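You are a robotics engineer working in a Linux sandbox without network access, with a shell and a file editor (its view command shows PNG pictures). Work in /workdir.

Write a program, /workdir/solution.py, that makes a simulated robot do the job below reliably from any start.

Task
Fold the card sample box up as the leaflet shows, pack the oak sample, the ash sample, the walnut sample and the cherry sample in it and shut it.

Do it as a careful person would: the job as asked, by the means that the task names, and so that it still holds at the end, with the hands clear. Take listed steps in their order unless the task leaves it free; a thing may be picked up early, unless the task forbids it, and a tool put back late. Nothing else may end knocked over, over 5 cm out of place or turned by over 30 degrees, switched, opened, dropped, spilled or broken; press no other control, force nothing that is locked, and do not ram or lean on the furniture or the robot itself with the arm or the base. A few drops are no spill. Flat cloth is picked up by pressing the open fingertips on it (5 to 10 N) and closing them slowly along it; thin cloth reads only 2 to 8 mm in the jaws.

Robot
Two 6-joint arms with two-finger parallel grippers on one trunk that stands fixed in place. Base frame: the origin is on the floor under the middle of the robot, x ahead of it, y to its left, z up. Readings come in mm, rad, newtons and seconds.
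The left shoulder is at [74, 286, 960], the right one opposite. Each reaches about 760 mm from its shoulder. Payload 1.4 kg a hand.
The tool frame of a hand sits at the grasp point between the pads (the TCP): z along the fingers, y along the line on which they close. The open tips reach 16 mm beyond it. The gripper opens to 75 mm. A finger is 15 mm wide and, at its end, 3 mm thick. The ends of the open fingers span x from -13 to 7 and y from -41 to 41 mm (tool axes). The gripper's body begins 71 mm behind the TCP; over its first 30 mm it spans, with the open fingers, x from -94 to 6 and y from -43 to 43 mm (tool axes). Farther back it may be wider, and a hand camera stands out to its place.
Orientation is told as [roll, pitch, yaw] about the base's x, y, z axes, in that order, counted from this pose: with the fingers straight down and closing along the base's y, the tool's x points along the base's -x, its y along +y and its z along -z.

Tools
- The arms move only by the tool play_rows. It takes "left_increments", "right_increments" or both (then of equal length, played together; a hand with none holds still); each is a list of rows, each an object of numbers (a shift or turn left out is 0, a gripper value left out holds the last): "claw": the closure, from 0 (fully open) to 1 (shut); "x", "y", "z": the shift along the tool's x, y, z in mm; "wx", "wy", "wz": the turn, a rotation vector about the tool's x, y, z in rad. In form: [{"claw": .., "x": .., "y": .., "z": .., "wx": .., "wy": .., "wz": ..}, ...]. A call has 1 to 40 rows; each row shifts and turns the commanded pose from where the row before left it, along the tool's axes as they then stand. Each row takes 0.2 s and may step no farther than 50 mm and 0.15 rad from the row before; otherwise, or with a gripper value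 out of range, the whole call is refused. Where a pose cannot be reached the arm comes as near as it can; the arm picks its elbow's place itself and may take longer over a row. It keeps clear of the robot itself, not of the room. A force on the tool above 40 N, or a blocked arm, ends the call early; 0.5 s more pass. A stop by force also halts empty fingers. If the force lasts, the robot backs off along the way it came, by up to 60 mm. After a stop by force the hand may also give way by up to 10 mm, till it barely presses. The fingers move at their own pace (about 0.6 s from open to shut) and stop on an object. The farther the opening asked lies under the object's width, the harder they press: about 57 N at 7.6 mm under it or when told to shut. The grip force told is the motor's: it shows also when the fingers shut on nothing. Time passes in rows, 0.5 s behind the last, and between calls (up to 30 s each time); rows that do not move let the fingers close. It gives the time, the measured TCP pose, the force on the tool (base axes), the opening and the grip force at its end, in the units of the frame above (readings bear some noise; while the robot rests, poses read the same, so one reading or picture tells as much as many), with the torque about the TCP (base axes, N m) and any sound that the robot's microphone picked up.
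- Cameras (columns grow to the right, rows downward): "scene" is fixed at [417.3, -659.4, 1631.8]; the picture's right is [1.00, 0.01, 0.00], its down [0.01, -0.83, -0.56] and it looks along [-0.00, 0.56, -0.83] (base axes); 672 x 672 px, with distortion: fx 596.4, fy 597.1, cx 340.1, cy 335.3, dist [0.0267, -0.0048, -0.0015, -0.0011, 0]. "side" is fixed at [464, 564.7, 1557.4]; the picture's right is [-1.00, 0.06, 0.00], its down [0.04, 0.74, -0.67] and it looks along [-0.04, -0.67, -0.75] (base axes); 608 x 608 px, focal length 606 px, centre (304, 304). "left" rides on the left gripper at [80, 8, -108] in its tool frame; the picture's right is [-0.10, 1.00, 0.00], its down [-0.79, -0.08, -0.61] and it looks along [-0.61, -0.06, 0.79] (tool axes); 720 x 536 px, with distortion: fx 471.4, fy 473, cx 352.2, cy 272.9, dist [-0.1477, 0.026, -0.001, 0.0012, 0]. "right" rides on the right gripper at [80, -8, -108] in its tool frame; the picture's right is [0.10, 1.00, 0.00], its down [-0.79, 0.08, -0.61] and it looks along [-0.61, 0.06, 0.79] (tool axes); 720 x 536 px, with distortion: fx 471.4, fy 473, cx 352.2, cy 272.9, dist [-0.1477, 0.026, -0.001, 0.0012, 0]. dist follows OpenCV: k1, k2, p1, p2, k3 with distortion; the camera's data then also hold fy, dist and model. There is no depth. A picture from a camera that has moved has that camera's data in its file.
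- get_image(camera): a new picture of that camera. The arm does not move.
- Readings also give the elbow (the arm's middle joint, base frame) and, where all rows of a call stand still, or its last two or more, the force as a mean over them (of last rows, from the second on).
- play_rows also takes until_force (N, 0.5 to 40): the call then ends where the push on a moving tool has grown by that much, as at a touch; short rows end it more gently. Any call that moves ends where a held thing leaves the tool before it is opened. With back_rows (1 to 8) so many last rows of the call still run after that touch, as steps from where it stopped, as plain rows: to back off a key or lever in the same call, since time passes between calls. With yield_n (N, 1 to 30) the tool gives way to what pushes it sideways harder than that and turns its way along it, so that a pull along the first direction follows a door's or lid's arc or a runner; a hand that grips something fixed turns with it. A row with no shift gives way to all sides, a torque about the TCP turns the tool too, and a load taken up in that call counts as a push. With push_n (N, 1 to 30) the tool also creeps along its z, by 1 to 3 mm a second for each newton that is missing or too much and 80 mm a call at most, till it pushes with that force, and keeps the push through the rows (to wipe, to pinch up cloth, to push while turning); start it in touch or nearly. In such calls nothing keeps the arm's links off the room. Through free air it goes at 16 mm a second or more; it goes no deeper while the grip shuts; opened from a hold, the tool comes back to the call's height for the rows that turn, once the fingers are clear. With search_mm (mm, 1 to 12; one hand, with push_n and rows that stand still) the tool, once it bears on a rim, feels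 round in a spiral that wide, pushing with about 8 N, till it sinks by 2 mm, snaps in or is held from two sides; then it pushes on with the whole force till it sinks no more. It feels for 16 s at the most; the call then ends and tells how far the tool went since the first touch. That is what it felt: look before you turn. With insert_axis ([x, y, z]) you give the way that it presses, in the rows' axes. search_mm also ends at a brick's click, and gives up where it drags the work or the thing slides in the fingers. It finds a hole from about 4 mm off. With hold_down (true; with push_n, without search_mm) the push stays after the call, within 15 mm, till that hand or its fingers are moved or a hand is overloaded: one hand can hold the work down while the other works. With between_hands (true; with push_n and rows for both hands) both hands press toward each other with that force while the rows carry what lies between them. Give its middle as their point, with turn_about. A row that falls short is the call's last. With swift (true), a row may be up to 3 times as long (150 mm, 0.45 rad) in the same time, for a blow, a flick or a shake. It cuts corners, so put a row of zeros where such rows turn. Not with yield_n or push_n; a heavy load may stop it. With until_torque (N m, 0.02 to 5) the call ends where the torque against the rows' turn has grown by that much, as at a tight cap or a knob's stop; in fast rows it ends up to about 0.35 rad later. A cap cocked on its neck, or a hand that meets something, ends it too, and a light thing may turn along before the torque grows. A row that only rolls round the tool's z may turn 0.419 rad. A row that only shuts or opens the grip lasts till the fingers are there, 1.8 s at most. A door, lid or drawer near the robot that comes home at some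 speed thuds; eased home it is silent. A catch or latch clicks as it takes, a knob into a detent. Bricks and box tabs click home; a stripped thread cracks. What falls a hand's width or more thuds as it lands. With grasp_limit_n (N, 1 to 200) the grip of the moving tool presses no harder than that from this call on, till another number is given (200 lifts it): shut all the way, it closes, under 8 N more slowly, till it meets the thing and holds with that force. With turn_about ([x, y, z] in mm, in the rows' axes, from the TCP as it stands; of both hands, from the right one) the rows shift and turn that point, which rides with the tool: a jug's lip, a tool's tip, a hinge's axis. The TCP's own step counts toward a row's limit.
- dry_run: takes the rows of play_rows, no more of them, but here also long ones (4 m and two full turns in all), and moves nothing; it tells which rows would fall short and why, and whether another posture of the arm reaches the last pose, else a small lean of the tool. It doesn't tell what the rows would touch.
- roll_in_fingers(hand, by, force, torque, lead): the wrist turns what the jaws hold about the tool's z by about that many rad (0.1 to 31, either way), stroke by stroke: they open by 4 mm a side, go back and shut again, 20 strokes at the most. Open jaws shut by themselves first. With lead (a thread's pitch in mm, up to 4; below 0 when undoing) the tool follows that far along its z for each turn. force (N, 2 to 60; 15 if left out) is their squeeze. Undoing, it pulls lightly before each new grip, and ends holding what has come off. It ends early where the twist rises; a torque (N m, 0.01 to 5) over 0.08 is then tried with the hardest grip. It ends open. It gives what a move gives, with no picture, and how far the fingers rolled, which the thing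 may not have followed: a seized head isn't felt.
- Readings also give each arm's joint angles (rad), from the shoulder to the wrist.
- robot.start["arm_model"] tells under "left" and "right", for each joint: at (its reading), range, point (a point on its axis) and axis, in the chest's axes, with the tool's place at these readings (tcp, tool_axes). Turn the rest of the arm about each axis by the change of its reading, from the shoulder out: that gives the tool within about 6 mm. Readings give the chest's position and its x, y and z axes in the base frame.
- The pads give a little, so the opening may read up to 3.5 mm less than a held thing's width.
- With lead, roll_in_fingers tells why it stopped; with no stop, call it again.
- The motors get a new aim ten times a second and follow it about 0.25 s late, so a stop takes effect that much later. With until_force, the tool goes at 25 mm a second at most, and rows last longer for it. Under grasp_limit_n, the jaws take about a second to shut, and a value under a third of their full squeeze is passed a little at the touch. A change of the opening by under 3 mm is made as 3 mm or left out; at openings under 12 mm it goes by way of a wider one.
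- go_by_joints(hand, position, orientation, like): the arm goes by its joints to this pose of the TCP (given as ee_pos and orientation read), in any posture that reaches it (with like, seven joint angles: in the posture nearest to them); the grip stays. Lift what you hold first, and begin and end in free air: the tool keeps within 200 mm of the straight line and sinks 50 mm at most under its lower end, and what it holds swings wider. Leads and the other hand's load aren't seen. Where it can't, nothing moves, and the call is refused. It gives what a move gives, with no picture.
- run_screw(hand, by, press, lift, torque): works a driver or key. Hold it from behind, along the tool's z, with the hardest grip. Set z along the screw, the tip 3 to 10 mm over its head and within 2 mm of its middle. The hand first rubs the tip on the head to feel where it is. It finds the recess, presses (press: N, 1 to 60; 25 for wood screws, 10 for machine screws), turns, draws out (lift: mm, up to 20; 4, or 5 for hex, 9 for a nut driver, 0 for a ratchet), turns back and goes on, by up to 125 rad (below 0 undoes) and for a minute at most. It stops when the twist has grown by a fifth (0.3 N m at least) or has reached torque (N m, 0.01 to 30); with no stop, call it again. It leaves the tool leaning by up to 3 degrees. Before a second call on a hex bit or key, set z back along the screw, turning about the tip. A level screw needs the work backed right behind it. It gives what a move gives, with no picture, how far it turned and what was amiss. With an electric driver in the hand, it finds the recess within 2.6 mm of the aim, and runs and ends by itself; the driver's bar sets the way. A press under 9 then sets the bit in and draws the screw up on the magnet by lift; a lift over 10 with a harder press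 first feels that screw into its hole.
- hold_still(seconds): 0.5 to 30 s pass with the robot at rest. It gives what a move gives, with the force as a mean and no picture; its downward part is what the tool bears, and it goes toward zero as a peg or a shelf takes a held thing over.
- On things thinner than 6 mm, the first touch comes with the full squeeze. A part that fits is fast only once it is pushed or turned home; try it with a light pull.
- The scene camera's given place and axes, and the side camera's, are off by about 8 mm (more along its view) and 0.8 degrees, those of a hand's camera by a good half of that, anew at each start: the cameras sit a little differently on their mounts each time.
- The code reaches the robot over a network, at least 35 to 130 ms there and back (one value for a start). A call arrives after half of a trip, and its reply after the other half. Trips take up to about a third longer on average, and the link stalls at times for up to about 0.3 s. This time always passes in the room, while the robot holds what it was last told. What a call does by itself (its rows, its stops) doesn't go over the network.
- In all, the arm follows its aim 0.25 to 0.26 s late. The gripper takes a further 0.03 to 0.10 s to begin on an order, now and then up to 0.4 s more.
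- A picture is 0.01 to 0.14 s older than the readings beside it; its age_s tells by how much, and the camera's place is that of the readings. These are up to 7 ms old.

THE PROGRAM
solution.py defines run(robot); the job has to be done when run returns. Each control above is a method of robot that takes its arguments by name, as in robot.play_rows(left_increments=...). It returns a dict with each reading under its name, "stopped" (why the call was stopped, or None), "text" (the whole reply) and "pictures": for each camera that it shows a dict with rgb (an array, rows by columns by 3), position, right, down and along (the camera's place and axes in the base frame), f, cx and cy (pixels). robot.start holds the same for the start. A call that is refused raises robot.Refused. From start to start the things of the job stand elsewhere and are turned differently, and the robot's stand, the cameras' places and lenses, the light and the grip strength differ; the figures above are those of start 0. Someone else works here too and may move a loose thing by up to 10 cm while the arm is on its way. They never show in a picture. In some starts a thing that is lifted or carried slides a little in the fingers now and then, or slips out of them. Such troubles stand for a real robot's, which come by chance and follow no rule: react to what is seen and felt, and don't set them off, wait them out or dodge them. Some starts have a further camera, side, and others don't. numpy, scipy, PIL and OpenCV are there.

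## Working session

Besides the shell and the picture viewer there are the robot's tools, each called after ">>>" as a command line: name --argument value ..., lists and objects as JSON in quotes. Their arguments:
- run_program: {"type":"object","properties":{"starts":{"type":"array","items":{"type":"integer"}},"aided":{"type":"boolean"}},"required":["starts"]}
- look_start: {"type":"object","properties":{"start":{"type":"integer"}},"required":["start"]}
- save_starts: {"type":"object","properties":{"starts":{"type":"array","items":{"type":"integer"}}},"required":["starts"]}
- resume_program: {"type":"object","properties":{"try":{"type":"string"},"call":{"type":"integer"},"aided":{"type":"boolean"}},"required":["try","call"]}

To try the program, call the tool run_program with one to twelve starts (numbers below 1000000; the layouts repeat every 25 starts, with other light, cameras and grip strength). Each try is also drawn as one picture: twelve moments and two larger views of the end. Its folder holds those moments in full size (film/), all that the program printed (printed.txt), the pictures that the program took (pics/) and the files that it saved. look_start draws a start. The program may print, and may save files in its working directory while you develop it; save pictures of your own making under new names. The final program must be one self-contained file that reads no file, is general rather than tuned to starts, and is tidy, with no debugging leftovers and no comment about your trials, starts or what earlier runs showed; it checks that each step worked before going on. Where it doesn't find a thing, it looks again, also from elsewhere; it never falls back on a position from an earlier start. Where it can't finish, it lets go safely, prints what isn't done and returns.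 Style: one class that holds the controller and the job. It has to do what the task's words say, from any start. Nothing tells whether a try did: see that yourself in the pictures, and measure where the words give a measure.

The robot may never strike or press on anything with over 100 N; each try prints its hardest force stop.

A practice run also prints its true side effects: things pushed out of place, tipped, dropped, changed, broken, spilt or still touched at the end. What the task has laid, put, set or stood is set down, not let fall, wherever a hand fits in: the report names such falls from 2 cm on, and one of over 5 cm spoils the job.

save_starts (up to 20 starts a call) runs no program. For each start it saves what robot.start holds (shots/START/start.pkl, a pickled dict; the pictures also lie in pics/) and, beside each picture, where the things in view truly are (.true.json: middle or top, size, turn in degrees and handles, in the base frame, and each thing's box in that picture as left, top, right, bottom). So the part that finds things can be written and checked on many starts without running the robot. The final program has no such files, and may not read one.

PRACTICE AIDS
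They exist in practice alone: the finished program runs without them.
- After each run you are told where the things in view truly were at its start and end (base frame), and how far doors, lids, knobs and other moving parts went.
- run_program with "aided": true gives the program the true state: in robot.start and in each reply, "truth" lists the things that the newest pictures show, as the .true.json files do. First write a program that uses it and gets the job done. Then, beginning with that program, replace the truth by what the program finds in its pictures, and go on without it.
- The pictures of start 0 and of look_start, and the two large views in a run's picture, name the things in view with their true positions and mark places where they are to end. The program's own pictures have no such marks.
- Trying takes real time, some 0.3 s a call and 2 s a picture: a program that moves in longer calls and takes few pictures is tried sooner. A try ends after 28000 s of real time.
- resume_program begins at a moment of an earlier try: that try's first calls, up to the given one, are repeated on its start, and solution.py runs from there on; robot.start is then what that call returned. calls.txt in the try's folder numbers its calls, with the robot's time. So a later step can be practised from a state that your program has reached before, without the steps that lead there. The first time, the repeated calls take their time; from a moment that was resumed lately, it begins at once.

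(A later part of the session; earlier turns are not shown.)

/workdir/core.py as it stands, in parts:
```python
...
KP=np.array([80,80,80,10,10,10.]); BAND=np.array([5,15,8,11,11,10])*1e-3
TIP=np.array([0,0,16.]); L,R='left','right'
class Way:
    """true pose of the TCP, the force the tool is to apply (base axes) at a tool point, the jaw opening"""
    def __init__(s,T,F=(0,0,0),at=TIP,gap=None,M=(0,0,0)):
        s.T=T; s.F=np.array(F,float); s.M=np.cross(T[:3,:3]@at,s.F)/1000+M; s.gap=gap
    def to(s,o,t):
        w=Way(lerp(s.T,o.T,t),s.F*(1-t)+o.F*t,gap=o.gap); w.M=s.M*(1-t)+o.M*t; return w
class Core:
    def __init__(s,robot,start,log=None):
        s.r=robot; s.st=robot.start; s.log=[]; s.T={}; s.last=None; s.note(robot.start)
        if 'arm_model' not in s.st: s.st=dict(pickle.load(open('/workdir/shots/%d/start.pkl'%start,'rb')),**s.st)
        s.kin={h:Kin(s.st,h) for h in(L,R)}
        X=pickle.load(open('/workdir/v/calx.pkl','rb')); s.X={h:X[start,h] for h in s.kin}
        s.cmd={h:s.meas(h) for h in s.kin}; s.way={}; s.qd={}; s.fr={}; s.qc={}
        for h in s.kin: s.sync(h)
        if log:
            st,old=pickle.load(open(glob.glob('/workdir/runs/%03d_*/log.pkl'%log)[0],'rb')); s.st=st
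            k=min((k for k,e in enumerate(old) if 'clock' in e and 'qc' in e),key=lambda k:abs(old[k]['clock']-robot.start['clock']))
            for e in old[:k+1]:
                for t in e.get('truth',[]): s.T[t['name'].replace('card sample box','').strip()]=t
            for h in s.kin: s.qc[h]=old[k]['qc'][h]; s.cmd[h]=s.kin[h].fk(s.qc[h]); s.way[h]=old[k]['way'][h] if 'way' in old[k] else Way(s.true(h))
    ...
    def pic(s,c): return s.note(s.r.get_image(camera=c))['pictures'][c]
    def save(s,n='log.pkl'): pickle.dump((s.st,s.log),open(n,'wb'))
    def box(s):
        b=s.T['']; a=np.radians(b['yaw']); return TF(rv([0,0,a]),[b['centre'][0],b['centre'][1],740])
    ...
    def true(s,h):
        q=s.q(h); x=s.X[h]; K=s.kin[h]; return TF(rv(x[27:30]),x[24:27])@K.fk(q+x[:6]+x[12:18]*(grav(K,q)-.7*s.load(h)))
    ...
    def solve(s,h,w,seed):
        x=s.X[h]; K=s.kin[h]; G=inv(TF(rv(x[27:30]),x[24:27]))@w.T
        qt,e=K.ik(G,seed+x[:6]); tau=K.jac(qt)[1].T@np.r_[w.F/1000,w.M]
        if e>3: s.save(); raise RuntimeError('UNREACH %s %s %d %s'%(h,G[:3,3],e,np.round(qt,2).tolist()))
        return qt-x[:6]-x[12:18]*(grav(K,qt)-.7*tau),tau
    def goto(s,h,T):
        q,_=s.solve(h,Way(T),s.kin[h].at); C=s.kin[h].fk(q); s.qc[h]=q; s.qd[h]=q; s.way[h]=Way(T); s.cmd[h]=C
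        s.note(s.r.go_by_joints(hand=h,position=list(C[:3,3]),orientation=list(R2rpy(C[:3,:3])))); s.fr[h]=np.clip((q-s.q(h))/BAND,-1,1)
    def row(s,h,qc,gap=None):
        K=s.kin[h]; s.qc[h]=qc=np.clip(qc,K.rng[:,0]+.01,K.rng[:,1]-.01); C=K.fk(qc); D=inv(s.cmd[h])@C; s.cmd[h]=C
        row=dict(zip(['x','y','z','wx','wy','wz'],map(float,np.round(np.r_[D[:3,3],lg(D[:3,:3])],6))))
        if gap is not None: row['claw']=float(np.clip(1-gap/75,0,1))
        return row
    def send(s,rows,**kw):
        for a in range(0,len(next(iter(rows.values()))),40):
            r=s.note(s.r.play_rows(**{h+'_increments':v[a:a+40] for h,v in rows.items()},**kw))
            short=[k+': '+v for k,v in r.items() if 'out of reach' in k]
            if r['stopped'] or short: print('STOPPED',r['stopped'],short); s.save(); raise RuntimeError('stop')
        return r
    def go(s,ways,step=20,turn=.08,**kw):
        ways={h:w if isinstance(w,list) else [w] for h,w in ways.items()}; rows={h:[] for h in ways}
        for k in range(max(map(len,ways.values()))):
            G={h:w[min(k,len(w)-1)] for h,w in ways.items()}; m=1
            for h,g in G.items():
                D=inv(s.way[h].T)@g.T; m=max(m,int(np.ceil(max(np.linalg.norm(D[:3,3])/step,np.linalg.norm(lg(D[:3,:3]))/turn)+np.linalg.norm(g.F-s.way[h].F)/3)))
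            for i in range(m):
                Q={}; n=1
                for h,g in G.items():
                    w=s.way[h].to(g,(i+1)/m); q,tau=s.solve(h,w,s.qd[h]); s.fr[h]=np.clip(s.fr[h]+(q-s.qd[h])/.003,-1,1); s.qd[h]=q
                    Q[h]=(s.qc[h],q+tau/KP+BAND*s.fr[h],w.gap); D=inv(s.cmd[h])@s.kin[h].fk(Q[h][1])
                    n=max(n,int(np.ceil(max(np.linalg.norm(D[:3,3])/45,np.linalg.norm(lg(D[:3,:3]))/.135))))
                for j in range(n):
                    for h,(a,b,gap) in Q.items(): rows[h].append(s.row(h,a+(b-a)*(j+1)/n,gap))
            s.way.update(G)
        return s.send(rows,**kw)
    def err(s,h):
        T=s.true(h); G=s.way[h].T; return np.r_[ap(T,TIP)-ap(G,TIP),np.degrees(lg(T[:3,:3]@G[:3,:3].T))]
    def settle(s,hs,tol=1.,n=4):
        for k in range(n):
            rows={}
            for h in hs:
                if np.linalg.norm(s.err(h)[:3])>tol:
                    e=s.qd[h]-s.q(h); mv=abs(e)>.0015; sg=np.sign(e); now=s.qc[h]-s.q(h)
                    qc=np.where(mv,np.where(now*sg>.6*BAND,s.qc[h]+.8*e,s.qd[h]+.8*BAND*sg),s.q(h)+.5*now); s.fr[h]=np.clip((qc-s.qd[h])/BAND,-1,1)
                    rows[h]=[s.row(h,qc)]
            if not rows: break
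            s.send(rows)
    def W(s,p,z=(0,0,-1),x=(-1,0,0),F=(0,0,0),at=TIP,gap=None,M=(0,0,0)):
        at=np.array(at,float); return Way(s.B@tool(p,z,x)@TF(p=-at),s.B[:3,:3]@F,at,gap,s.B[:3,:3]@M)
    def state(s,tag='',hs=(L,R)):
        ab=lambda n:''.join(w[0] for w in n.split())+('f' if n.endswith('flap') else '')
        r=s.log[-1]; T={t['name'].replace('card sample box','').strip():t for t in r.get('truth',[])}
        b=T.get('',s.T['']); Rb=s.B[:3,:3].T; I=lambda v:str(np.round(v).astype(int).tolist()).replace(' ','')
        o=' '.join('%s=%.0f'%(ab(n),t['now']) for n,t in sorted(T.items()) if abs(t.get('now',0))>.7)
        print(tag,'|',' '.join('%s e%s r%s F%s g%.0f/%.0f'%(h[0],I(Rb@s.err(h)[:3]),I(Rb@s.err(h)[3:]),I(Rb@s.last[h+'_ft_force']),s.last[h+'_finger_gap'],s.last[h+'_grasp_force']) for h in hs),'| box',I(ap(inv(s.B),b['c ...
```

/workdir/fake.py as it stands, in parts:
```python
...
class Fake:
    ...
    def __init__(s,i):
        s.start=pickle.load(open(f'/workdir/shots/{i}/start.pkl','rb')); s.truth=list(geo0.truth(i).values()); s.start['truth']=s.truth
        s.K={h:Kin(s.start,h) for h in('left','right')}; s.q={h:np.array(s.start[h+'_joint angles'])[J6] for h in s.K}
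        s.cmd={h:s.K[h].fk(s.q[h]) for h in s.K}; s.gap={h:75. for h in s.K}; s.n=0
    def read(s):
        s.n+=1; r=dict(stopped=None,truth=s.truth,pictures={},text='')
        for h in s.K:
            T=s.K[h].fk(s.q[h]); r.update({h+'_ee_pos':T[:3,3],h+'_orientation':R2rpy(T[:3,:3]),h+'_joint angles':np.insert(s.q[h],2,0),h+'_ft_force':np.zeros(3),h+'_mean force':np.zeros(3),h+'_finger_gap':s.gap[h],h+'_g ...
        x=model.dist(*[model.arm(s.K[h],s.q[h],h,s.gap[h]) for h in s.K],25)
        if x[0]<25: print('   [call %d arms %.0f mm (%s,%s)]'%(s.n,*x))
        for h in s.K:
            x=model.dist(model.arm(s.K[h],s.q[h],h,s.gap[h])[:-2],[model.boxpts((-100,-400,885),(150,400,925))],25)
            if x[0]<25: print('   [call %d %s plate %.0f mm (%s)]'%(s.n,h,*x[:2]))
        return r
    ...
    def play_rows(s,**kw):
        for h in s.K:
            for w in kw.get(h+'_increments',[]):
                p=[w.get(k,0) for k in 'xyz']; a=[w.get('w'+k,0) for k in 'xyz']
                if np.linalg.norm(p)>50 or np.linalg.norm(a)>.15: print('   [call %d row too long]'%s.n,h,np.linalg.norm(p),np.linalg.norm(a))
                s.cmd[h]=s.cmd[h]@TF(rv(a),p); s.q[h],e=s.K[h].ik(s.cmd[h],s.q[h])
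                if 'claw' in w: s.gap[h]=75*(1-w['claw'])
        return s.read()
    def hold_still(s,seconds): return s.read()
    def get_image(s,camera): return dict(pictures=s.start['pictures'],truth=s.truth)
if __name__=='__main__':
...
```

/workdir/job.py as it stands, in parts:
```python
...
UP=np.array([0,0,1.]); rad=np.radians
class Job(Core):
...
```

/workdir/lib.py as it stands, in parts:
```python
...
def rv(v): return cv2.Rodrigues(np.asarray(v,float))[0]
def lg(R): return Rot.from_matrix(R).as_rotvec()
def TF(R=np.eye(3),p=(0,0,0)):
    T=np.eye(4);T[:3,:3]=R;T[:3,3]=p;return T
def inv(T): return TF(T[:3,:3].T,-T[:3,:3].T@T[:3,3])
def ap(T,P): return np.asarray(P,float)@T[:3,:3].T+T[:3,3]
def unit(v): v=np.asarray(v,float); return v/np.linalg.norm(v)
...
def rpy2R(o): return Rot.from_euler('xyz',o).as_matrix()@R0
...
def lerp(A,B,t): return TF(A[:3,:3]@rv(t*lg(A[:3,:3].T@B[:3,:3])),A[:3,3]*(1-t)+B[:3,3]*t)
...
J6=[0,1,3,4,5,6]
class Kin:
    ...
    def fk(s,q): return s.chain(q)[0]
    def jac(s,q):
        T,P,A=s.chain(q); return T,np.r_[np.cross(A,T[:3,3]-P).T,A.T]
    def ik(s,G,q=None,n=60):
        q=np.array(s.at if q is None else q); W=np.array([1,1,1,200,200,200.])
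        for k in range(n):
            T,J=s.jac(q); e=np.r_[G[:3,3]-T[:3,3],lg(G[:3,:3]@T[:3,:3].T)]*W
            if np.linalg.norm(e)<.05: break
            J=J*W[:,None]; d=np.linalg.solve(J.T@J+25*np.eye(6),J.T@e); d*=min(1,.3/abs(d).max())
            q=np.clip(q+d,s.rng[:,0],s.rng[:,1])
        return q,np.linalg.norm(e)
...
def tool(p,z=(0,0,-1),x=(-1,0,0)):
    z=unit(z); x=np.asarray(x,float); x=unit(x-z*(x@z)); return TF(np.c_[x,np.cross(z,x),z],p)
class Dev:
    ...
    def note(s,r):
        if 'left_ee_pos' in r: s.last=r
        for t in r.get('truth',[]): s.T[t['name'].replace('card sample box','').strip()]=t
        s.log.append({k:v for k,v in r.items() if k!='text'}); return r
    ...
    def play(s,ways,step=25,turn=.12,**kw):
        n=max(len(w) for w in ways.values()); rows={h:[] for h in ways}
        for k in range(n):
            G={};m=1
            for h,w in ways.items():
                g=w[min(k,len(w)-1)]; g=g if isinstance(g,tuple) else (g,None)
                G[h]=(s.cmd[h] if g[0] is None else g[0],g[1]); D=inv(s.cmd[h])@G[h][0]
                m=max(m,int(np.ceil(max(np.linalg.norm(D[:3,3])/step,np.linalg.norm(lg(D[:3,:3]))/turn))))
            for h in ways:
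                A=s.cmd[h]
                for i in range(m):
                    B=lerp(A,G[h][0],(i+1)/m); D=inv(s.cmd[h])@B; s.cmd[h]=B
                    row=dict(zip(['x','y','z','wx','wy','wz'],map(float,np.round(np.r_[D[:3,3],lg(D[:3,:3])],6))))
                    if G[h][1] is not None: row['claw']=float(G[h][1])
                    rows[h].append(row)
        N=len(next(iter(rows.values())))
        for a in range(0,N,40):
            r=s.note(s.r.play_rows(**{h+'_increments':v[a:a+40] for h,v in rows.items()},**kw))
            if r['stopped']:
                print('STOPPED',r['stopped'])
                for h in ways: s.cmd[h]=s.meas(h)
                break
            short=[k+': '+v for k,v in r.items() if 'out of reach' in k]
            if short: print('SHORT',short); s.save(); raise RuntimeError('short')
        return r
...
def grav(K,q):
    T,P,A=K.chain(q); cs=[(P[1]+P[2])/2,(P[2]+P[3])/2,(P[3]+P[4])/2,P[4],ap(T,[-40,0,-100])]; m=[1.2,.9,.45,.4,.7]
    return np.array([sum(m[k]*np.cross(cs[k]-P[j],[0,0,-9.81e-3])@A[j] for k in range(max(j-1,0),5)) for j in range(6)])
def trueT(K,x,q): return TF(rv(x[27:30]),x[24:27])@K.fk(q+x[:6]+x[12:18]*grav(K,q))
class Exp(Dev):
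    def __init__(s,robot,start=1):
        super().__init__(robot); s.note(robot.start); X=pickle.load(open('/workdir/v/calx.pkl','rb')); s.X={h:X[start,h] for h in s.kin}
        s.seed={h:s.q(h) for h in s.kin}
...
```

View /workdir/v/a.png

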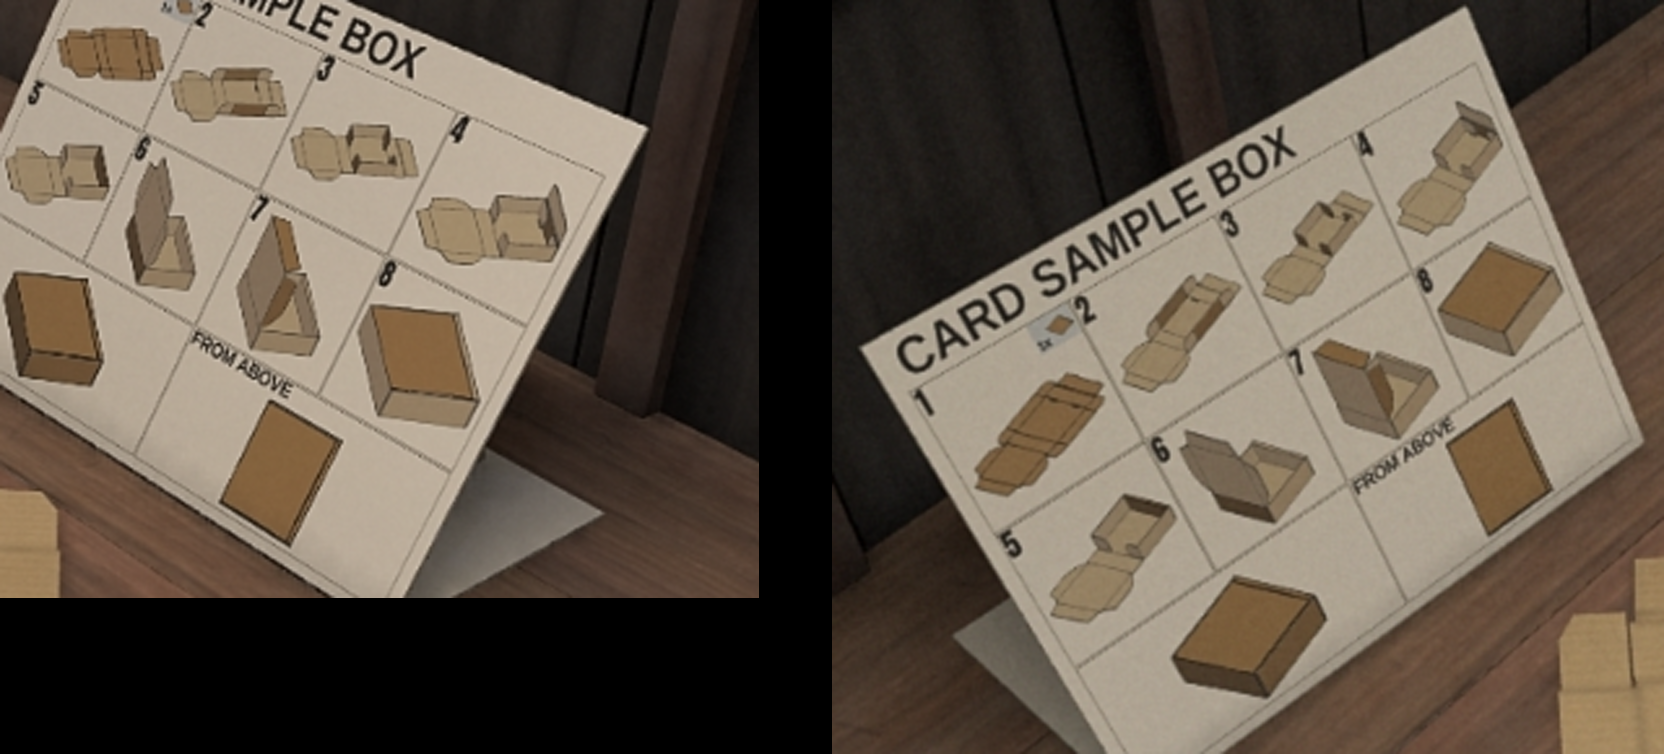

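```bash
cd /workdir && python3 - <<'E'
s=open('core.py').read()
s=s.replace("""    def __init__(s,T,F=(0,0,0),at=TIP,gap=None,M=(0,0,0)):
        s.T=T; s.F=np.array(F,float); s.M=np.cross(T[:3,:3]@at,s.F)/1000+M; s.gap=gap
    def to(s,o,t):
        w=Way(lerp(s.T,o.T,t),s.F*(1-t)+o.F*t,gap=o.gap); w.M=s.M*(1-t)+o.M*t; return w""","""    at=TIP; free=()
    def __init__(s,T,F=(0,0,0),at=TIP,gap=None,M=(0,0,0),free=()):
        s.T=T; s.F=np.array(F,float); s.M=np.cross(T[:3,:3]@at,s.F)/1000+M; s.gap=gap; s.at=np.array(at,float); s.free=free
    def to(s,o,t):
        w=Way(lerp(s.T,o.T,t),s.F*(1-t)+o.F*t,s.at*(1-t)+o.at*t,o.gap,free=o.free); w.M=s.M*(1-t)+o.M*t; return w
    def plus(s,w):
        o=s.to(s,0); o.F=s.F+w[:3]; o.M=s.M+w[3:]+np.cross(s.T[:3,:3]@s.at,w[:3])/1000; return o""")
s=s.replace("s.way={}; s.qd={}","s.w={h:np.zeros(6) for h in s.kin}; s.way={}; s.qd={}")
s=s.replace("""        ways={h:w if isinstance(w,list) else [w] for h,w in ways.items()}; rows={h:[] for h in ways}
        for k in range(max(map(len,ways.values()))):
            G={h:w[min(k,len(w)-1)] for h,w in ways.items()}; m=1
            for h,g in G.items():
                D=inv(s.way[h].T)@g.T; m=max(m,int(np.ceil(max(np.linalg.norm(D[:3,3])/step,np.linalg.norm(lg(D[:3,:3]))/turn)+np.linalg.norm(g.F-s.way[h].F)/3)))
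            for i in range(m):
                Q={}; n=1
                for h,g in G.items():
                    w=s.way[h].to(g,(i+1)/m); q,tau=s.solve(h,w,s.qd[h]); s.fr[h]=np.clip(s.fr[h]+(q-s.qd[h])/.003,-1,1); s.qd[h]=q
                    Q[h]=(s.qc[h],q+tau/KP+BAND*s.fr[h],w.gap); D=inv(s.cmd[h])@s.kin[h].fk(Q[h][1])
                    n=max(n,int(np.ceil(max(np.linalg.norm(D[:3,3])/45,np.linalg.norm(lg(D[:3,:3]))/.135))))
                for j in range(n):
                    for h,(a,b,gap) in Q.items(): rows[h].append(s.row(h,a+(b-a)*(j+1)/n,gap))
            s.way.update(G)
        return s.send(rows,**kw)
""","""        rows={h:[] for h in ways}
        for h in ways: s.way[h]=s.way[h].plus(s.w[h]); s.w[h]=np.zeros(6)
        for G in s.path(ways,step,turn): s.aim(G,rows)
        return s.send(rows,**kw)
    def path(s,ways,step,turn,dF=3):
        ways={h:w if isinstance(w,list) else [w] for h,w in ways.items()}; A={h:s.way[h] for h in ways}
        for k in range(max(map(len,ways.values()))):
            G={h:w[min(k,len(w)-1)] for h,w in ways.items()}; m=1
            for h,g in G.items():
                D=inv(A[h].T)@g.T; m=max(m,int(np.ceil(max(np.linalg.norm(D[:3,3])/step,np.linalg.norm(lg(D[:3,:3]))/turn)+np.linalg.norm(g.F-A[h].F)/dF-1e-6)))
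            for i in range(m): yield {h:A[h].to(g,(i+1)/m) for h,g in G.items()}
            A=G
    def aim(s,G,rows):
        Q={}; n=1
        for h,w in G.items():
            q,tau=s.solve(h,w.plus(s.w[h]),s.qd[h]); s.fr[h]=np.clip(s.fr[h]+(q-s.qd[h])/.003,-1,1); s.qd[h]=q; s.way[h]=w
            Q[h]=(s.qc[h],q+tau/KP+BAND*s.fr[h],w.gap); D=inv(s.cmd[h])@s.kin[h].fk(Q[h][1])
            n=max(n,int(np.ceil(max(np.linalg.norm(D[:3,3])/45,np.linalg.norm(lg(D[:3,:3]))/.135))))
        for j in range(n):
            for h,(a,b,gap) in Q.items(): rows[h].append(s.row(h,a+(b-a)*(j+1)/n,gap))
        return rows
    def correct(s,h,gain,cap):
        w=s.way[h]; T=s.true(h); e=np.r_[(ap(w.T,w.at)-ap(T,w.at))/1000,lg(w.T[:3,:3]@T[:3,:3].T)]
        J=s.kin[h].jac(s.q(h))[1]; J[:3]=(J[:3]+np.cross(J[3:].T,T[:3,:3]@w.at).T)/1000; K=np.linalg.inv(J/KP@J.T); P=np.eye(6)
        for n in w.free: n=np.r_[n,0,0,0] if len(n)==3 else np.array(n); n=unit(P@n); P-=np.outer(n,n)
        s.w[h]=P@(s.w[h]+gain*K@P@e); s.w[h]*=min(1,cap/(np.linalg.norm(s.w[h][:3])+1e-9)); return np.linalg.norm((P@e)[:3])*1000
    def servo(s,ways,step=4,turn=.05,gain=.7,tol=1.5,extra=4,cap=18,each=None,**kw):
        for G in s.path(ways,step,turn,6):
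            s.send(s.aim(G,{h:[] for h in G}),**kw); e=max(s.correct(h,gain,cap) for h in G)
            if each: each()
        for k in range(extra):
            if e<tol: break
            s.send(s.aim(G,{h:[] for h in G}),**kw); e=max(s.correct(h,gain,cap) for h in G)
        return e
""")
s=s.replace("def W(s,p,z=(0,0,-1),x=(-1,0,0),F=(0,0,0),at=TIP,gap=None,M=(0,0,0)):","def W(s,p,z=(0,0,-1),x=(-1,0,0),F=(0,0,0),at=TIP,gap=None,M=(0,0,0),free=()):")
s=s.replace("at,gap,s.B[:3,:3]@M)","at,gap,s.B[:3,:3]@M,[s.B[:3,:3]@n for n in free])")
s=s.replace("'%s e%s r%s F%s g%.0f/%.0f'%(h[0],I(Rb@s.err(h)[:3]),I(Rb@s.err(h)[3:]),I(Rb@s.last[h+'_ft_force']),","'%s e%s r%s F%s w%s g%.0f/%.0f'%(h[0],I(Rb@s.err(h)[:3]),I(Rb@s.err(h)[3:]),I(Rb@s.last[h+'_ft_force']),I(Rb@(s.w[h][:3]+s.way[h].F)),")
open('core.py','w').write(s)
E
cat > solution.py <<'E'
import sys; sys.path.insert(0,'/workdir')
from job import *
def run(robot):
    d=Job(robot,12,None if type(robot).__name__=='Fake' else 27)
    if d.fake: d.T[''].update(centre=[411,-123,741],yaw=11); d.goto(L,tool([330,200,900])); d.goto(R,tool([300,-130,800]))
    try: main(d,robot)
    finally: d.save()
def main(d,robot):
    d.B=d.box()
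    def P(th,rho=36,off=4,lean=15):
        t=rad(th); p=np.array([-91.6,-25,1.5])+rho*np.array([-np.cos(t),0,np.sin(t)])+off*np.array([-np.sin(t),0,-np.cos(t)])
        return d.W(p,[np.tan(rad(lean)),.15,-1],[0,-1,0],gap=0)
    d.go({R:[d.W([-103,0,70],x=[0,-1,0]),d.W([-145,-25,70],[.2,.15,-1],[0,-1,0],gap=0)]})
    H=lambda z,N=0:d.W([-15,50,z],[.2,-.8,-1],[-1,0,0],F=(0,0,-N),gap=0,free=[UP] if N else [])
    d.go({L:[H(90),H(10)],R:[d.W([-145,-25,70],[.2,.15,-1],[0,-1,0]),P(50,32,12)]}); d.go({L:H(3,22)},step=4); d.state('hold')
    for top in (100,120,135,150,165,178):
        a=np.linspace(65,top,int((top-65)/10)+1)
        d.servo({L:H(3,22),R:[P(t,off=4 if t<110 else 2) for t in a]},step=7); d.state('bend %d'%top)
        if top in(135,178): d.pic('scene')
        d.servo({L:H(3,22),R:[P(t) for t in a[::-1]]+[P(50,32,12)]},step=12,extra=0); d.state('  free',[])
E
python3 fake.py 12 | tail -30; tail -2 runs/027_start12/calls.txt
```

```text
hold | l e[-67,131,-109] r[29,10,1] F[0,0,0] w[0,0,-22] g0/0 r e[-2,-5,-4] r[-1,0,0] F[0,0,0] w[0,0,0] g0/0 | box [0,0,1] 11 0  
bend 100 | l e[-2,-1,-30] r[0,1,0] F[0,0,0] w[11,-12,-22] g0/0 r e[0,0,0] r[0,0,0] F[0,0,0] w[-6,0,3] g0/0 | box [0,0,1] 11 0  
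  free |  | box [0,0,1] 11 0  
bend 120 | l e[2,-7,-24] r[-2,0,0] F[0,0,0] w[8,-9,-22] g0/0 r e[0,0,0] r[0,0,0] F[0,0,0] w[-6,0,3] g0/0 | box [0,0,1] 11 0  
  free |  | box [0,0,1] 11 0  
bend 135 | l e[-2,5,-35] r[1,1,0] F[0,0,0] w[12,-14,-22] g0/0 r e[0,0,0] r[0,0,0] F[0,0,0] w[-6,0,4] g0/0 | box [0,0,1] 11 0  
  free |  | box [0,0,1] 11 0  
bend 150 | l e[-4,8,-38] r[2,1,0] F[0,0,0] w[12,-14,-22] g0/0 r e[0,0,0] r[0,0,0] F[0,0,0] w[-6,0,4] g0/0 | box [0,0,1] 11 0  
  free |  | box [0,0,1] 11 0  
   [call 113 arms 22 mm (10,8)]
bend 165 | l e[-3,0,-31] r[0,1,0] F[0,0,0] w[11,-13,-22] g0/0 r e[0,0,0] r[0,0,0] F[0,0,0] w[-6,0,4] g0/0 | box [0,0,1] 11 0  
  free |  | box [0,0,1] 11 0  
   [call 143 arms 19 mm (10,8)]
   [call 145 arms 21 mm (10,8)]
   [call 147 arms 17 mm (10,9)]
bend 178 | l e[5,-11,-20] r[-3,-1,0] F[0,0,0] w[7,-7,-22] g0/0 r e[0,0,0] r[0,0,0] F[0,0,0] w[-5,0,4] g0/0 | box [0,0,1] 11 0  
  free |  | box [0,0,1] 11 0  
75 246.8 s play_rows
76 277.4 s hold_still
```

>>> resume_program --try "027_start12" --call 76 --aided true

```text
start 12: the program ran to its end; ended at 411 s after 160 calls; force stops 0; side effects: sample box is still touched; picture: runs/028_start12/film.png
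truly, at the start (base frame, mm): card sample box middle [445.0, -132.0, 741.0], turned 14.0 degrees; oak sample middle [467.0, -399.0, 748.0], turned -169.0 degrees; card sample box inside top [445.0, -130.0, 743.0], turned 14.0 degrees; ash sample middle [367.0, -400.0, 748.0], turned 130.0 degrees; walnut sample middle [411.0, 349.0, 748.0], turned 45.0 degrees; cherry sample middle [485.0, 234.0, 748.0], turned 20.0 degrees; card sample box left side middle [333.0, -160.0, 741.0], turned to 0.0 degrees (shut 90.0, open 0.0); card sample box left front ear middle [358.0, -259.0, 741.0], turned to -0.0 degrees (shut 90.0, open 0.0); card sample box front wall middle [470.0, -229.0, 741.0], turned to -0.0 degrees (shut 90.0, open 0.0); card sample box left lid wing middle [294.0, 36.0, 741.0], turned to 0.0 degrees (shut 90.0, open 0.0); card sample box left back ear middle [308.0, -63.0, 741.0], turned to 0.0 degrees (shut 90.0, open 0.0); card sample box wall top middle [477.0, -256.0, 741.0], turned to -0.0 degrees (shut 90.0, open 0.0); card sample box inner wall middle [483.0, -282.0, 741.0], turned to 0.0 degrees (shut 90.0, open 0.0); card sample box lid middle [397.0, 59.0, 741.0], turned to 0.0 degrees (shut 90.0, open 0.0); card sample box back wall middle [420.0, -34.0, 741.0], turned to -0.0 degrees (shut 90.0, open 0.0); card sample box lid flap middle [374.0, 147.0, 741.0], turned to 0.0 degrees (shut 90.0, open 0.0)
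truly, at the end (base frame, mm): card sample box middle [474.0, -121.0, 741.0], turned 12.0 degrees; oak sample middle [467.0, -399.0, 748.0], turned -169.0 degrees; card sample box inside top [474.0, -119.0, 743.0], turned 12.0 degrees; ash sample middle [367.0, -400.0, 748.0], turned 130.0 degrees; walnut sample middle [411.0, 349.0, 748.0], turned 45.0 degrees; cherry sample middle [485.0, 234.0, 748.0], turned 20.0 degrees; card sample box back wall middle [453.0, -22.0, 742.0], turned to 0.0 degrees (shut 90.0, open 0.0); card sample box left side middle [387.0, -140.0, 766.0], turned to 95.6 degrees (shut 90.0, open 0.0); card sample box left front ear middle [387.0, -236.0, 767.0], turned to -44.1 degrees (shut 90.0, open 0.0); card sample box left back ear middle [349.0, -53.0, 767.0], turned to -44.1 degrees (shut 90.0, open 0.0); card sample box lid middle [433.0, 71.0, 742.0], turned to -0.1 degrees (shut 90.0, open 0.0); card sample box right back ear middle [566.0, 1.0, 742.0], turned to 0.3 degrees (shut 90.0, open 0.0); card sample box right side middle [587.0, -96.0, 742.0], turned to 0.8 degrees (shut 90.0, open 0.0); card sample box front wall middle [495.0, -219.0, 742.0], turned to 0.1 degrees (shut 90.0, open 0.0); card sample box left lid wing middle [329.0, 52.0, 742.0], turned to 0.0 degrees (shut 90.0, open 0.0); card sample box wall top middle [501.0, -246.0, 742.0], turned to -0.1 degrees (shut 90.0, open 0.0)
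truly, parts that move: card sample box left side turns from 90 (shut) to 0 (open) degrees: 0 at the start, 0 to 161.4 on the way, 95.6 at the end; card sample box left front ear turns from 90 (shut) to 0 (open) degrees: -0 at the start, -78.9 to -0 on the way, -44.1 at the end; card sample box front wall turns from 90 (shut) to 0 (open) degrees: -0 at the start, -0 to 0.4 on the way, 0.1 at the end; card sample box left lid wing turns from 90 (shut) to 0 (open) degrees: 0 at the start, 0 to 0 on the way, 0 at the end; card sample box left back ear turns from 90 (shut) to 0 (open) degrees: 0 at the start, -78.9 to 0 on the way, -44.1 at the end; card sample box wall top turns from 90 (shut) to 0 (open) degrees: -0 at the start, -0.1 to -0 on the way, -0.1 at the end; card sample box inner wall turns from 90 (shut) to 0 (open) degrees: 0 at the start, 0 to 0.1 on the way, 0.1 at the end; card sample box lid turns from 90 (shut) to 0 (open) degrees: 0 at the start, -0.1 to 0 on the way, -0.1 at the end
hold | l e[-6,3,-5] r[1,1,0] F[-1,4,26] w[0,0,-22] g0/40 r e[-3,-4,-2] r[0,0,0] F[1,0,2] w[0,0,0] g0/0 | box [0,0,1] 11 0 ls=66 rs=1 
bend 100 | l e[-1,0,2] r[0,0,0] F[-4,6,26] w[2,-3,-22] g0/39 r e[2,0,0] r[0,0,0] F[-2,1,0] w[0,4,2] g0/0 | box [1,-1,1] 11 0 ls=102 rs=1 
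  free |  | box [2,-1,1] 12 0 ls=66 rs=1 
bend 120 | l e[2,-1,1] r[0,0,0] F[-2,4,24] w[3,-2,-22] g0/39 r e[-2,0,-1] r[0,1,0] F[-5,1,1] w[3,2,-1] g0/0 | box [4,-3,1] 12 0 ls=117 rs=1 
  free |  | box [4,-3,1] 12 0 ls=68 rs=1 
bend 135 | l e[2,0,1] r[0,0,0] F[2,-2,24] w[0,3,-22] g0/39 r e[0,0,0] r[0,0,0] F[-6,0,1] w[8,3,0] g0/0 | box [4,-3,1] 12 0 ls=134 rs=1 
  free |  | box [4,-3,1] 12 0 ls=76 rs=1 
bend 150 | l e[0,0,-3] r[0,0,0] F[1,-3,24] w[-2,5,-22] g0/39 r e[-1,0,1] r[0,1,0] F[-7,2,12] w[2,1,-9] g0/0 | box [4,-2,1] 12 0 lbe=-21 lfe=-21 ls=144 rs=1 
  free |  | box [4,-2,1] 12 0 lbe=-7 lfe=-7 ls=84 rs=1 
bend 165 | l e[0,0,-2] r[0,0,0] F[1,-3,23] w[-2,3,-22] g0/39 r e[-1,0,1] r[0,1,0] F[-10,3,17] w[8,1,-15] g0/0 | box [4,-2,1] 12 0 lbe=-76 lfe=-76 ls=160 rs=1 
  free |  | box [4,-2,1] 12 0 lbe=-39 lfe=-39 ls=92 rs=1 
bend 178 | l e[0,-1,-2] r[0,0,0] F[-1,2,23] w[-1,2,-22] g0/39 r e[-2,0,9] r[0,0,0] F[-11,2,26] w[7,1,-17] g0/0 | box [5,-2,1] 12 0 lbe=-79 lfe=-79 ls=161 rs=1 
  free |  | box [5,-2,1] 12 0 lbe=-44 lfe=-44 ls=96 rs=1
```

```bash
cd /workdir
cat > dev.py <<'E'
from lib import *
import glob,os
KP=np.array([80,80,80,10,10,10.]); BAND=np.array([5,15,8,11,11,10])*1e-3
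TIP=np.array([0,0,16.]); L,R='left','right'; U,V,UP=np.eye(3); rad=np.radians
sin=lambda a:np.sin(rad(a)); cos=lambda a:np.cos(rad(a)); tan=lambda a:np.tan(rad(a))
class Way:
    """true pose of the TCP, the force the tool is to apply (base axes) at a tool point, the jaw opening"""
    def __init__(s,T,F=(0,0,0),at=TIP,gap=None,M=(0,0,0),free=()):
        s.T=T; s.F=np.array(F,float); s.M=np.cross(T[:3,:3]@at,s.F)/1000+M; s.gap=gap; s.at=np.array(at,float); s.free=free
    def to(s,o,t):
        w=Way(lerp(s.T,o.T,t),s.F*(1-t)+o.F*t,s.at*(1-t)+o.at*t,o.gap,free=o.free); w.M=s.M*(1-t)+o.M*t; return w
    def plus(s,w):
        o=s.to(s,0); o.F=s.F+w[:3]; o.M=s.M+w[3:]+np.cross(s.T[:3,:3]@s.at,w[:3])/1000; return o
    def up(s,d): return Way(TF(p=np.asarray(d)*(UP if np.ndim(d)==0 else 1))@s.T,at=s.at,gap=s.gap)
class Core:
    def __init__(s,robot,start):
        s.r=robot; s.st=robot.start; s.T={}; s.calls=0; s.done=[]; s.fake=type(robot).__name__=='Fake'; s.no=start; s.pics=[]
        if robot.start['clock']>0 or os.environ.get('CK'):
            for f in sorted(glob.glob('/workdir/runs/*_start%d/ck_*.pkl'%start))[::-1]:
                o=pickle.load(open(f,'rb'))
                if (f.endswith('ck_%s.pkl'%os.environ['CK']) if s.fake else abs(o['last']['clock']-robot.start['clock'])<.06):
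                    o.pop('fake'); s.__dict__.update(o); print('resumed',f[9:])
                    if s.fake: robot.set(s.qc,s.T)
                    return
            raise RuntimeError('no checkpoint')
        s.note(robot.start); s.kin={h:Kin(s.st,h) for h in(L,R)}
        X=pickle.load(open('/workdir/v/calx.pkl','rb')); s.X={h:X[start,h] for h in s.kin}
        s.cmd={h:s.meas(h) for h in s.kin}; s.w={}; s.way={}; s.qd={}; s.fr={}; s.qc={}
        for h in s.kin: s.sync(h)
    def stage(s,name,f,*a):
        if name in s.done: return
        f(*a); s.done.append(name); print('== %s done, call %d'%(name,s.calls))
        o={k:v for k,v in s.__dict__.items() if k not in('r','pics')}; o['st']={k:v for k,v in s.st.items() if k!='pictures'}
        pickle.dump(o,open('ck_%s.pkl'%name,'wb'))
    def call(s,name,**kw): r=getattr(s.r,name)(**kw); s.calls+=1; return s.note(r)
    def sync(s,h): s.qc[h]=s.qd[h]=s.q(h); s.way[h]=Way(s.true(h)); s.fr[h]=np.zeros(6); s.w[h]=np.zeros(6)
    def meas(s,h): return TF(rpy2R(s.last[h+'_orientation']),s.last[h+'_ee_pos'])
    def q(s,h):
        q=np.array(s.last[h+'_joint angles'])[J6]; T,J=s.kin[h].jac(q); J=J[:3]
        return q+J.T@np.linalg.solve(J@J.T+1e4*np.eye(3),s.last[h+'_ee_pos']-T[:3,3])
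    def note(s,r):
        if 'left_ee_pos' in r: s.last={k:v for k,v in r.items() if k!='pictures'}
        if r.get('sound'): print('   SOUND',r['sound'])
        s.seen=[]
        for t in r.get('truth',[]):
            n=t['name'].replace('card sample box','').strip(); n=''.join(w[0] for w in n.split())+('f' if n.endswith('flap') else '') if 'moves' in t else n
            s.T[n]=t; s.seen.append(n)
        return r
    def pic(s,c): return s.call('get_image',camera=c)['pictures'][c]
    def box(s):
        b=s.T['']; a=rad(b['yaw']); return TF(rv([0,0,a]),[b['centre'][0],b['centre'][1],740])
    def load(s,h):
        e=s.qc[h]-s.q(h); return KP*(e-np.clip(e,-BAND,BAND))
    def true(s,h):
        if s.fake and h in s.way: return s.way[h].T
        q=s.q(h); x=s.X[h]; K=s.kin[h]; return TF(rv(x[27:30]),x[24:27])@K.fk(q+x[:6]+x[12:18]*(grav(K,q)-.7*s.load(h)))
    def solve(s,h,w,seed):
        x=s.X[h]; K=s.kin[h]; G=inv(TF(rv(x[27:30]),x[24:27]))@w.T
        qt,e=K.ik(G,seed+x[:6]); tau=K.jac(qt)[1].T@np.r_[w.F/1000,w.M]
        if e>3: raise RuntimeError('UNREACH %s %s %d %s'%(h,G[:3,3],e,np.round(qt,2).tolist()))
        return qt-x[:6]-x[12:18]*(grav(K,qt)-.7*tau),tau
    def row(s,h,qc,gap=None):
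        K=s.kin[h]; s.qc[h]=qc=np.clip(qc,K.rng[:,0]+.01,K.rng[:,1]-.01); C=K.fk(qc); D=inv(s.cmd[h])@C; s.cmd[h]=C
        row=dict(zip(['x','y','z','wx','wy','wz'],map(float,np.round(np.r_[D[:3,3],lg(D[:3,:3])],6))))
        if gap is not None: row['claw']=float(np.clip(1-gap/75,0,1))
        return row
    def send(s,rows,**kw):
        for a in range(0,len(next(iter(rows.values()))),40):
            r=s.call('play_rows',**{h+'_increments':v[a:a+40] for h,v in rows.items()},**kw)
            short=[k+': '+v for k,v in r.items() if 'out of reach' in k]
            if r['stopped'] or short: s.state('STOPPED'); print(r['stopped'],short); raise RuntimeError('stop')
        return r
    def go(s,ways,step=25,turn=.1,**kw):
        rows={h:[] for h in ways}
        for h in ways: s.way[h]=s.way[h].plus(s.w[h]); s.w[h]=np.zeros(6)
        for G in s.path(ways,step,turn): s.aim(G,rows)
        return s.send(rows,**kw)
    def joints(s,ways):
        """swing the joints straight to these poses"""
        rows={h:[] for h in ways}; A={h:s.qd[h] for h in ways}; Q={h:s.solve(h,w,s.kin[h].at)[0] for h,w in ways.items()}
        n=int(max(abs(Q[h]-A[h]).max() for h in ways)/.06)+1
        for i in range(n):
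            x=s.X; s.aim({h:Way(trueT(s.kin[h],x[h],A[h]+(Q[h]-A[h])*(i+1)/n),gap=ways[h].gap) for h in ways},rows)
        return s.send(rows)
    def path(s,ways,step,turn,dF=4):
        ways={h:w if isinstance(w,list) else [w] for h,w in ways.items()}; A={h:s.way[h] for h in ways}
        for k in range(max(map(len,ways.values()))):
            G={h:w[min(k,len(w)-1)] for h,w in ways.items()}; m=1
            for h,g in G.items():
                D=inv(A[h].T)@g.T; m=max(m,int(np.ceil(max(np.linalg.norm(D[:3,3])/step,np.linalg.norm(lg(D[:3,:3]))/turn,np.linalg.norm(g.F-A[h].F)/dF)-1e-6)))
            for i in range(m): yield {h:A[h].to(g,(i+1)/m) for h,g in G.items()}
            A=G
    def aim(s,G,rows):
        Q={}; n=1
        for h,w in G.items():
            q,tau=s.solve(h,w.plus(s.w[h]),s.qd[h]); s.fr[h]=np.clip(s.fr[h]+(q-s.qd[h])/.003,-1,1); s.qd[h]=q; s.way[h]=w
            Q[h]=(s.qc[h],q+tau/KP+BAND*s.fr[h],w.gap); D=inv(s.cmd[h])@s.kin[h].fk(Q[h][1])
            n=max(n,int(np.ceil(max(np.linalg.norm(D[:3,3])/45,np.linalg.norm(lg(D[:3,:3]))/.135))))
        for j in range(n):
            for h,(a,b,gap) in Q.items(): rows[h].append(s.row(h,a+(b-a)*(j+1)/n,gap))
        return rows
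    def correct(s,h,gain,cap):
        w=s.way[h]; T=s.true(h); e=np.r_[(ap(w.T,w.at)-ap(T,w.at))/1000,lg(w.T[:3,:3]@T[:3,:3].T)]
        J=s.kin[h].jac(s.q(h))[1]; J[:3]=(J[:3]+np.cross(J[3:].T,T[:3,:3]@w.at).T)/1000; K=np.linalg.inv(J/KP@J.T); P=np.eye(6)
        for n in w.free: n=unit(P@np.r_[n,0,0,0]); P-=np.outer(n,n)
        s.w[h]=P@(s.w[h]+gain*K@P@e); s.w[h]*=min(1,cap/(np.linalg.norm(s.w[h][:3])+1e-9)); return np.linalg.norm((P@e)[:3])*1000
    def servo(s,ways,step=6,turn=.06,gain=.7,tol=1.5,extra=3,cap=18,each=None,**kw):
        for G in s.path(ways,step,turn,6):
            s.send(s.aim(G,{h:[] for h in G}),**kw); e=max(s.correct(h,gain,cap) for h in G)
            if each: each()
        for k in range(extra):
            if e<tol: break
            s.send(s.aim(G,{h:[] for h in G}),**kw); e=max(s.correct(h,gain,cap) for h in G)
        return e
    def err(s,h):
        T=s.true(h); w=s.way[h]; return np.r_[ap(T,w.at)-ap(w.T,w.at),np.degrees(lg(T[:3,:3]@w.T[:3,:3].T))]
    def W(s,p,z=-UP,x=-U,F=(0,0,0),gap=None,pad=None,free=(),at=TIP):
        """a way point in the box frame; with pad, p is the end of the pad on that side"""
        A=s.B[:3,:3]; T=tool(ap(s.B,p),A@z,A@x); at=np.array(at,float)
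        if pad is not None: at[1]=np.sign(T[:3,1]@A@pad)*gap/2
        return Way(T@TF(p=-at),A@F,at,gap,free=[A@n for n in free])
    def state(s,tag='',hs=(L,R)):
        if s.fake: return
        b=s.T['']; Rb=s.B[:3,:3].T; I=lambda v:str(np.round(v).astype(int).tolist()).replace(' ','')
        o=' '.join('%s=%.0f'%(n,s.T[n]['now']) for n in sorted(s.seen) if abs(s.T[n].get('now',0))>1.5)
        print(tag,'|',' '.join('%s e%s F%s w%s g%.0f'%(h[0],I(Rb@s.err(h)[:3]),I(Rb@s.last[h+'_ft_force']),I(Rb@(s.w[h][:3]+s.way[h].F)),s.last[h+'_finger_gap']) for h in hs),'| box',I(ap(inv(s.B),b['centre'])),int(b['yaw']),b['tilt'] or '',o)
E
cat > job.py <<'E'
from dev import *
class Job(Core):
    FH,LH=R,L
    def ang(s,n,guess=0): return guess if s.fake else s.T[n]['now']
    def tipway(s,h,p,F=(0,0,0),free=()):
        d=(p-s.kin[h].pt[0])*[1,1,0]; r=np.linalg.norm(d); d/=r
        return Way(tool(p,d*tan(np.clip((r-370)/4.5,0,50))-UP,-d)@TF(p=-TIP),F,gap=0,free=free)
    def drag(s,B1,N=10,mu=.4):
        s.B=B0=s.box(); pts={s.LH:[0,285,3],s.FH:[0,-152,3]}
        w=lambda h,B,dz=0,F=(0,0,0),free=():s.tipway(h,ap(B,pts[h])+dz*UP,F,free)
        s.go({h:[w(h,B0,60),w(h,B0,8)] for h in pts}); s.servo({h:w(h,B0,0,-N*UP,[UP]) for h in pts},extra=0)
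        D={h:unit(ap(B1,p)-ap(B0,p)) for h,p in pts.items()}
        s.servo({h:[w(h,lerp(B0,B1,t),0,N*(mu*D[h]-UP),[UP]) for t in np.linspace(0,1,4)] for h in pts},step=10); s.B=B1; s.state('dragged')
        if s.fake: s.T[''].update(centre=B1[:3,3]+UP,yaw=np.degrees(lg(B1[:3,:3])[2]))
        s.go({h:[w(h,B1,0,-N*UP),w(h,B1),w(h,B1,70)] for h in pts},step=15)
    def place(s):
        s.B=s.box(); s.joints({s.LH:s.tipway(s.LH,ap(s.B,[0,285,150])),s.FH:s.tipway(s.FH,ap(s.B,[0,-152,150]))}); s.pic('scene')
        for k in range(3):
            G=TF(p=[390,-115,740]); D=inv(G)@s.box()
            if np.linalg.norm(D[:3,3])<8 and abs(D[1,0])<.04: break
            s.drag(G)
    def hold(s,h,p,z,N=24):
        w=lambda dz,n=0:s.W(np.r_[p,3+dz],np.array(z,float),F=-n*UP,gap=0,free=[UP] if n else [])
        s.go({h:[w(80),w(8)]}); s.go({h:w(0,N)},step=4); s.holder=h
        T=s.true(h); s.held=Way(TF(s.way[h].T[:3,:3],T[:3,3]+(T[:3,:3]-s.way[h].T[:3,:3])@TIP),-N*UP,gap=0,free=[UP]); s.way[h]=s.held
    def unhold(s): s.go({s.holder:[s.held.up(0),s.held.up(80)]})
    def push(s,h,ways,share=.5,**kw):
        ways=ways if isinstance(ways,list) else [ways]; H=s.held
        return s.servo({h:ways,s.holder:[Way(H.T,H.F-share*w.F*[1,1,0],gap=0,free=H.free) for w in ways]},**kw)
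    def scoop(s,h,c,o,x,Lp,N=11,lean=7,upto=24):
        """lift the edge of a flat panel (hinge through c, outward o, length Lp) on the outer pad"""
        z=-UP*cos(lean)-o*sin(lean); P=lambda p,F=(0,0,0),free=():s.W(p,z,x,F,75,o,free); e=c+o*Lp-1.2*UP
        s.go({h:[P(e+o*7+80*UP),P(e+o*7+10*UP)]}); s.servo({h:P(e+o*7+6*UP)}); s.push(h,P(e+o*6,-4*UP,[UP]),extra=0); s.state(' table',[h])
        s.push(h,[P(e,-3*UP-4*o,[UP,o]),P(e,-2*UP-N*o,[UP,o])],extra=0); s.state(' edge',[h]); W=[]
        for a in np.linspace(0,upto,7)[1:]:
            r=o*cos(a)+UP*sin(a); t=UP*cos(a)-o*sin(a); W.append(P(c+Lp*r-1.2*t,-N*r+150/Lp*t,[r]))
        s.push(h,W,extra=0,step=8,each=lambda:s.state('  lift',[h])); return P
    def fold(s,h,c,o,x,Lp,top):
        P=s.scoop(h,c,o,x,Lp); W=[]
        for a in np.linspace(32,top,int((top-32)/9)+1):
            r=o*cos(a)+UP*sin(a); t=UP*cos(a)-o*sin(a); d=np.interp(a,[24,60],[2,10])
            p=c+Lp*r-1.5*t-d*(UP+o*tan(7)) if a<83 else c+(Lp-10)*r-np.interp(a,[100,170],[1.5,2])*t
            W.append(P(p,5*(t if a>83 else -o)))
        s.push(h,W,step=9); s.state(' bent')
        back=[P(c+(Lp-10)*(o*cos(a)+UP*sin(a))-4*(UP*cos(a)-o*sin(a))) for a in(top-20,100)]; p=c+o*30+UP*(Lp-8)
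        s.go({h:back+[P(p),P(p+45*UP)]}); s.state(' free',[])
    def side(s,sg):
        s.B=s.box(); s.go({s.FH:s.W([0,-90,110],x=-V,gap=75)})
        s.hold(s.LH,[-sg*15,50],[.2,-.8,-1]); s.B=s.box()
        s.fold(s.FH,np.array([sg*91.6,-25,1.5]),sg*U,-V,47.8,138); s.unhold()
E
python3 - <<'E'
s=open('/workdir/fake.py').read()
s=s.replace("    def read(s):","""    def set(s,qc,T):
        s.q=dict(qc); s.cmd={h:s.K[h].fk(s.q[h]) for h in s.K}; s.truth=list(T.values())
    def read(s):""").replace("r=dict(stopped=None,","r=dict(stopped=None,clock=0,")
open('/workdir/fake.py','w').write(s)
E
cat > solution.py <<'E'
import sys; sys.path.insert(0,'/workdir')
from job import *
def run(robot):
    d=Job(robot,12)
    d.stage('place',d.place)
    d.stage('near',d.side,-1)
    d.stage('far',d.side,1)
E
python3 fake.py 12 | tail -30
```

```text
== place done, call 17
   [call 47 arms 19 mm (10,9)]
== near done, call 48Traceback (most recent call last):
  File "/workdir/fake.py", line 35, in <module>
    r=Fake(int(sys.argv[1])); os.chdir('/tmp'); runpy.run_path('/workdir/solution.py')['run'](r)
                                                ~~~~~~~~~~~~~~~~~~~~~~~~~~~~~~~~~~~~~~~~~~~~~^^^
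  File "/workdir/solution.py", line 7, in run
    d.stage('far',d.side,1)
    ~~~~~~~^^^^^^^^^^^^^^^^
  File "/workdir/dev.py", line 32, in stage
    f(*a); s.done.append(name); print('== %s done, call %d'%(name,s.calls))
    ~^^^^
  File "/workdir/job.py", line 50, in side
    s.fold(s.FH,np.array([sg*91.6,-25,1.5]),sg*U,-V,47.8,138); s.unhold()
    ~~~~~~^^^^^^^^^^^^^^^^^^^^^^^^^^^^^^^^^^^^^^^^^^^^^^^^^^^
  File "/workdir/job.py", line 39, in fold
    P=s.scoop(h,c,o,x,Lp); W=[]
  File "/workdir/job.py", line 33, in scoop
    s.go({h:[P(e+o*7+80*UP),P(e+o*7+10*UP)]}); s.servo({h:P(e+o*7+6*UP)}); s.push(h,P(e+o*6,-4*UP,[UP]),extra=0); s.state(' table',[h])
    ~~~~^^^^^^^^^^^^^^^^^^^^^^^^^^^^^^^^^^^^^
  File "/workdir/dev.py", line 76, in go
    for G in s.path(ways,step,turn): s.aim(G,rows)
                                     ~~~~~^^^^^^^^
  File "/workdir/dev.py", line 96, in aim
    q,tau=s.solve(h,w.plus(s.w[h]),s.qd[h]); s.fr[h]=np.clip(s.fr[h]+(q-s.qd[h])/.003,-1,1); s.qd[h]=q; s.way[h]=w
          ~~~~~~~^^^^^^^^^^^^^^^^^^^^^^^^^^
  File "/workdir/dev.py", line 60, in solve
    if e>3: raise RuntimeError('UNREACH %s %s %d %s'%(h,G[:3,3],e,np.round(qt,2).tolist()))
            ^^^^^^^^^^^^^^^^^^^^^^^^^^^^^^^^^^^^^^^^^^^^^^^^^^^^^^^^^^^^^^^^^^^^^^^^^^^^^^^
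RuntimeError: UNREACH right [ 513.5 -139.8  836.4] 52 [0.41, 1.24, 0.44, 1.54, 1.52, -1.17]
```

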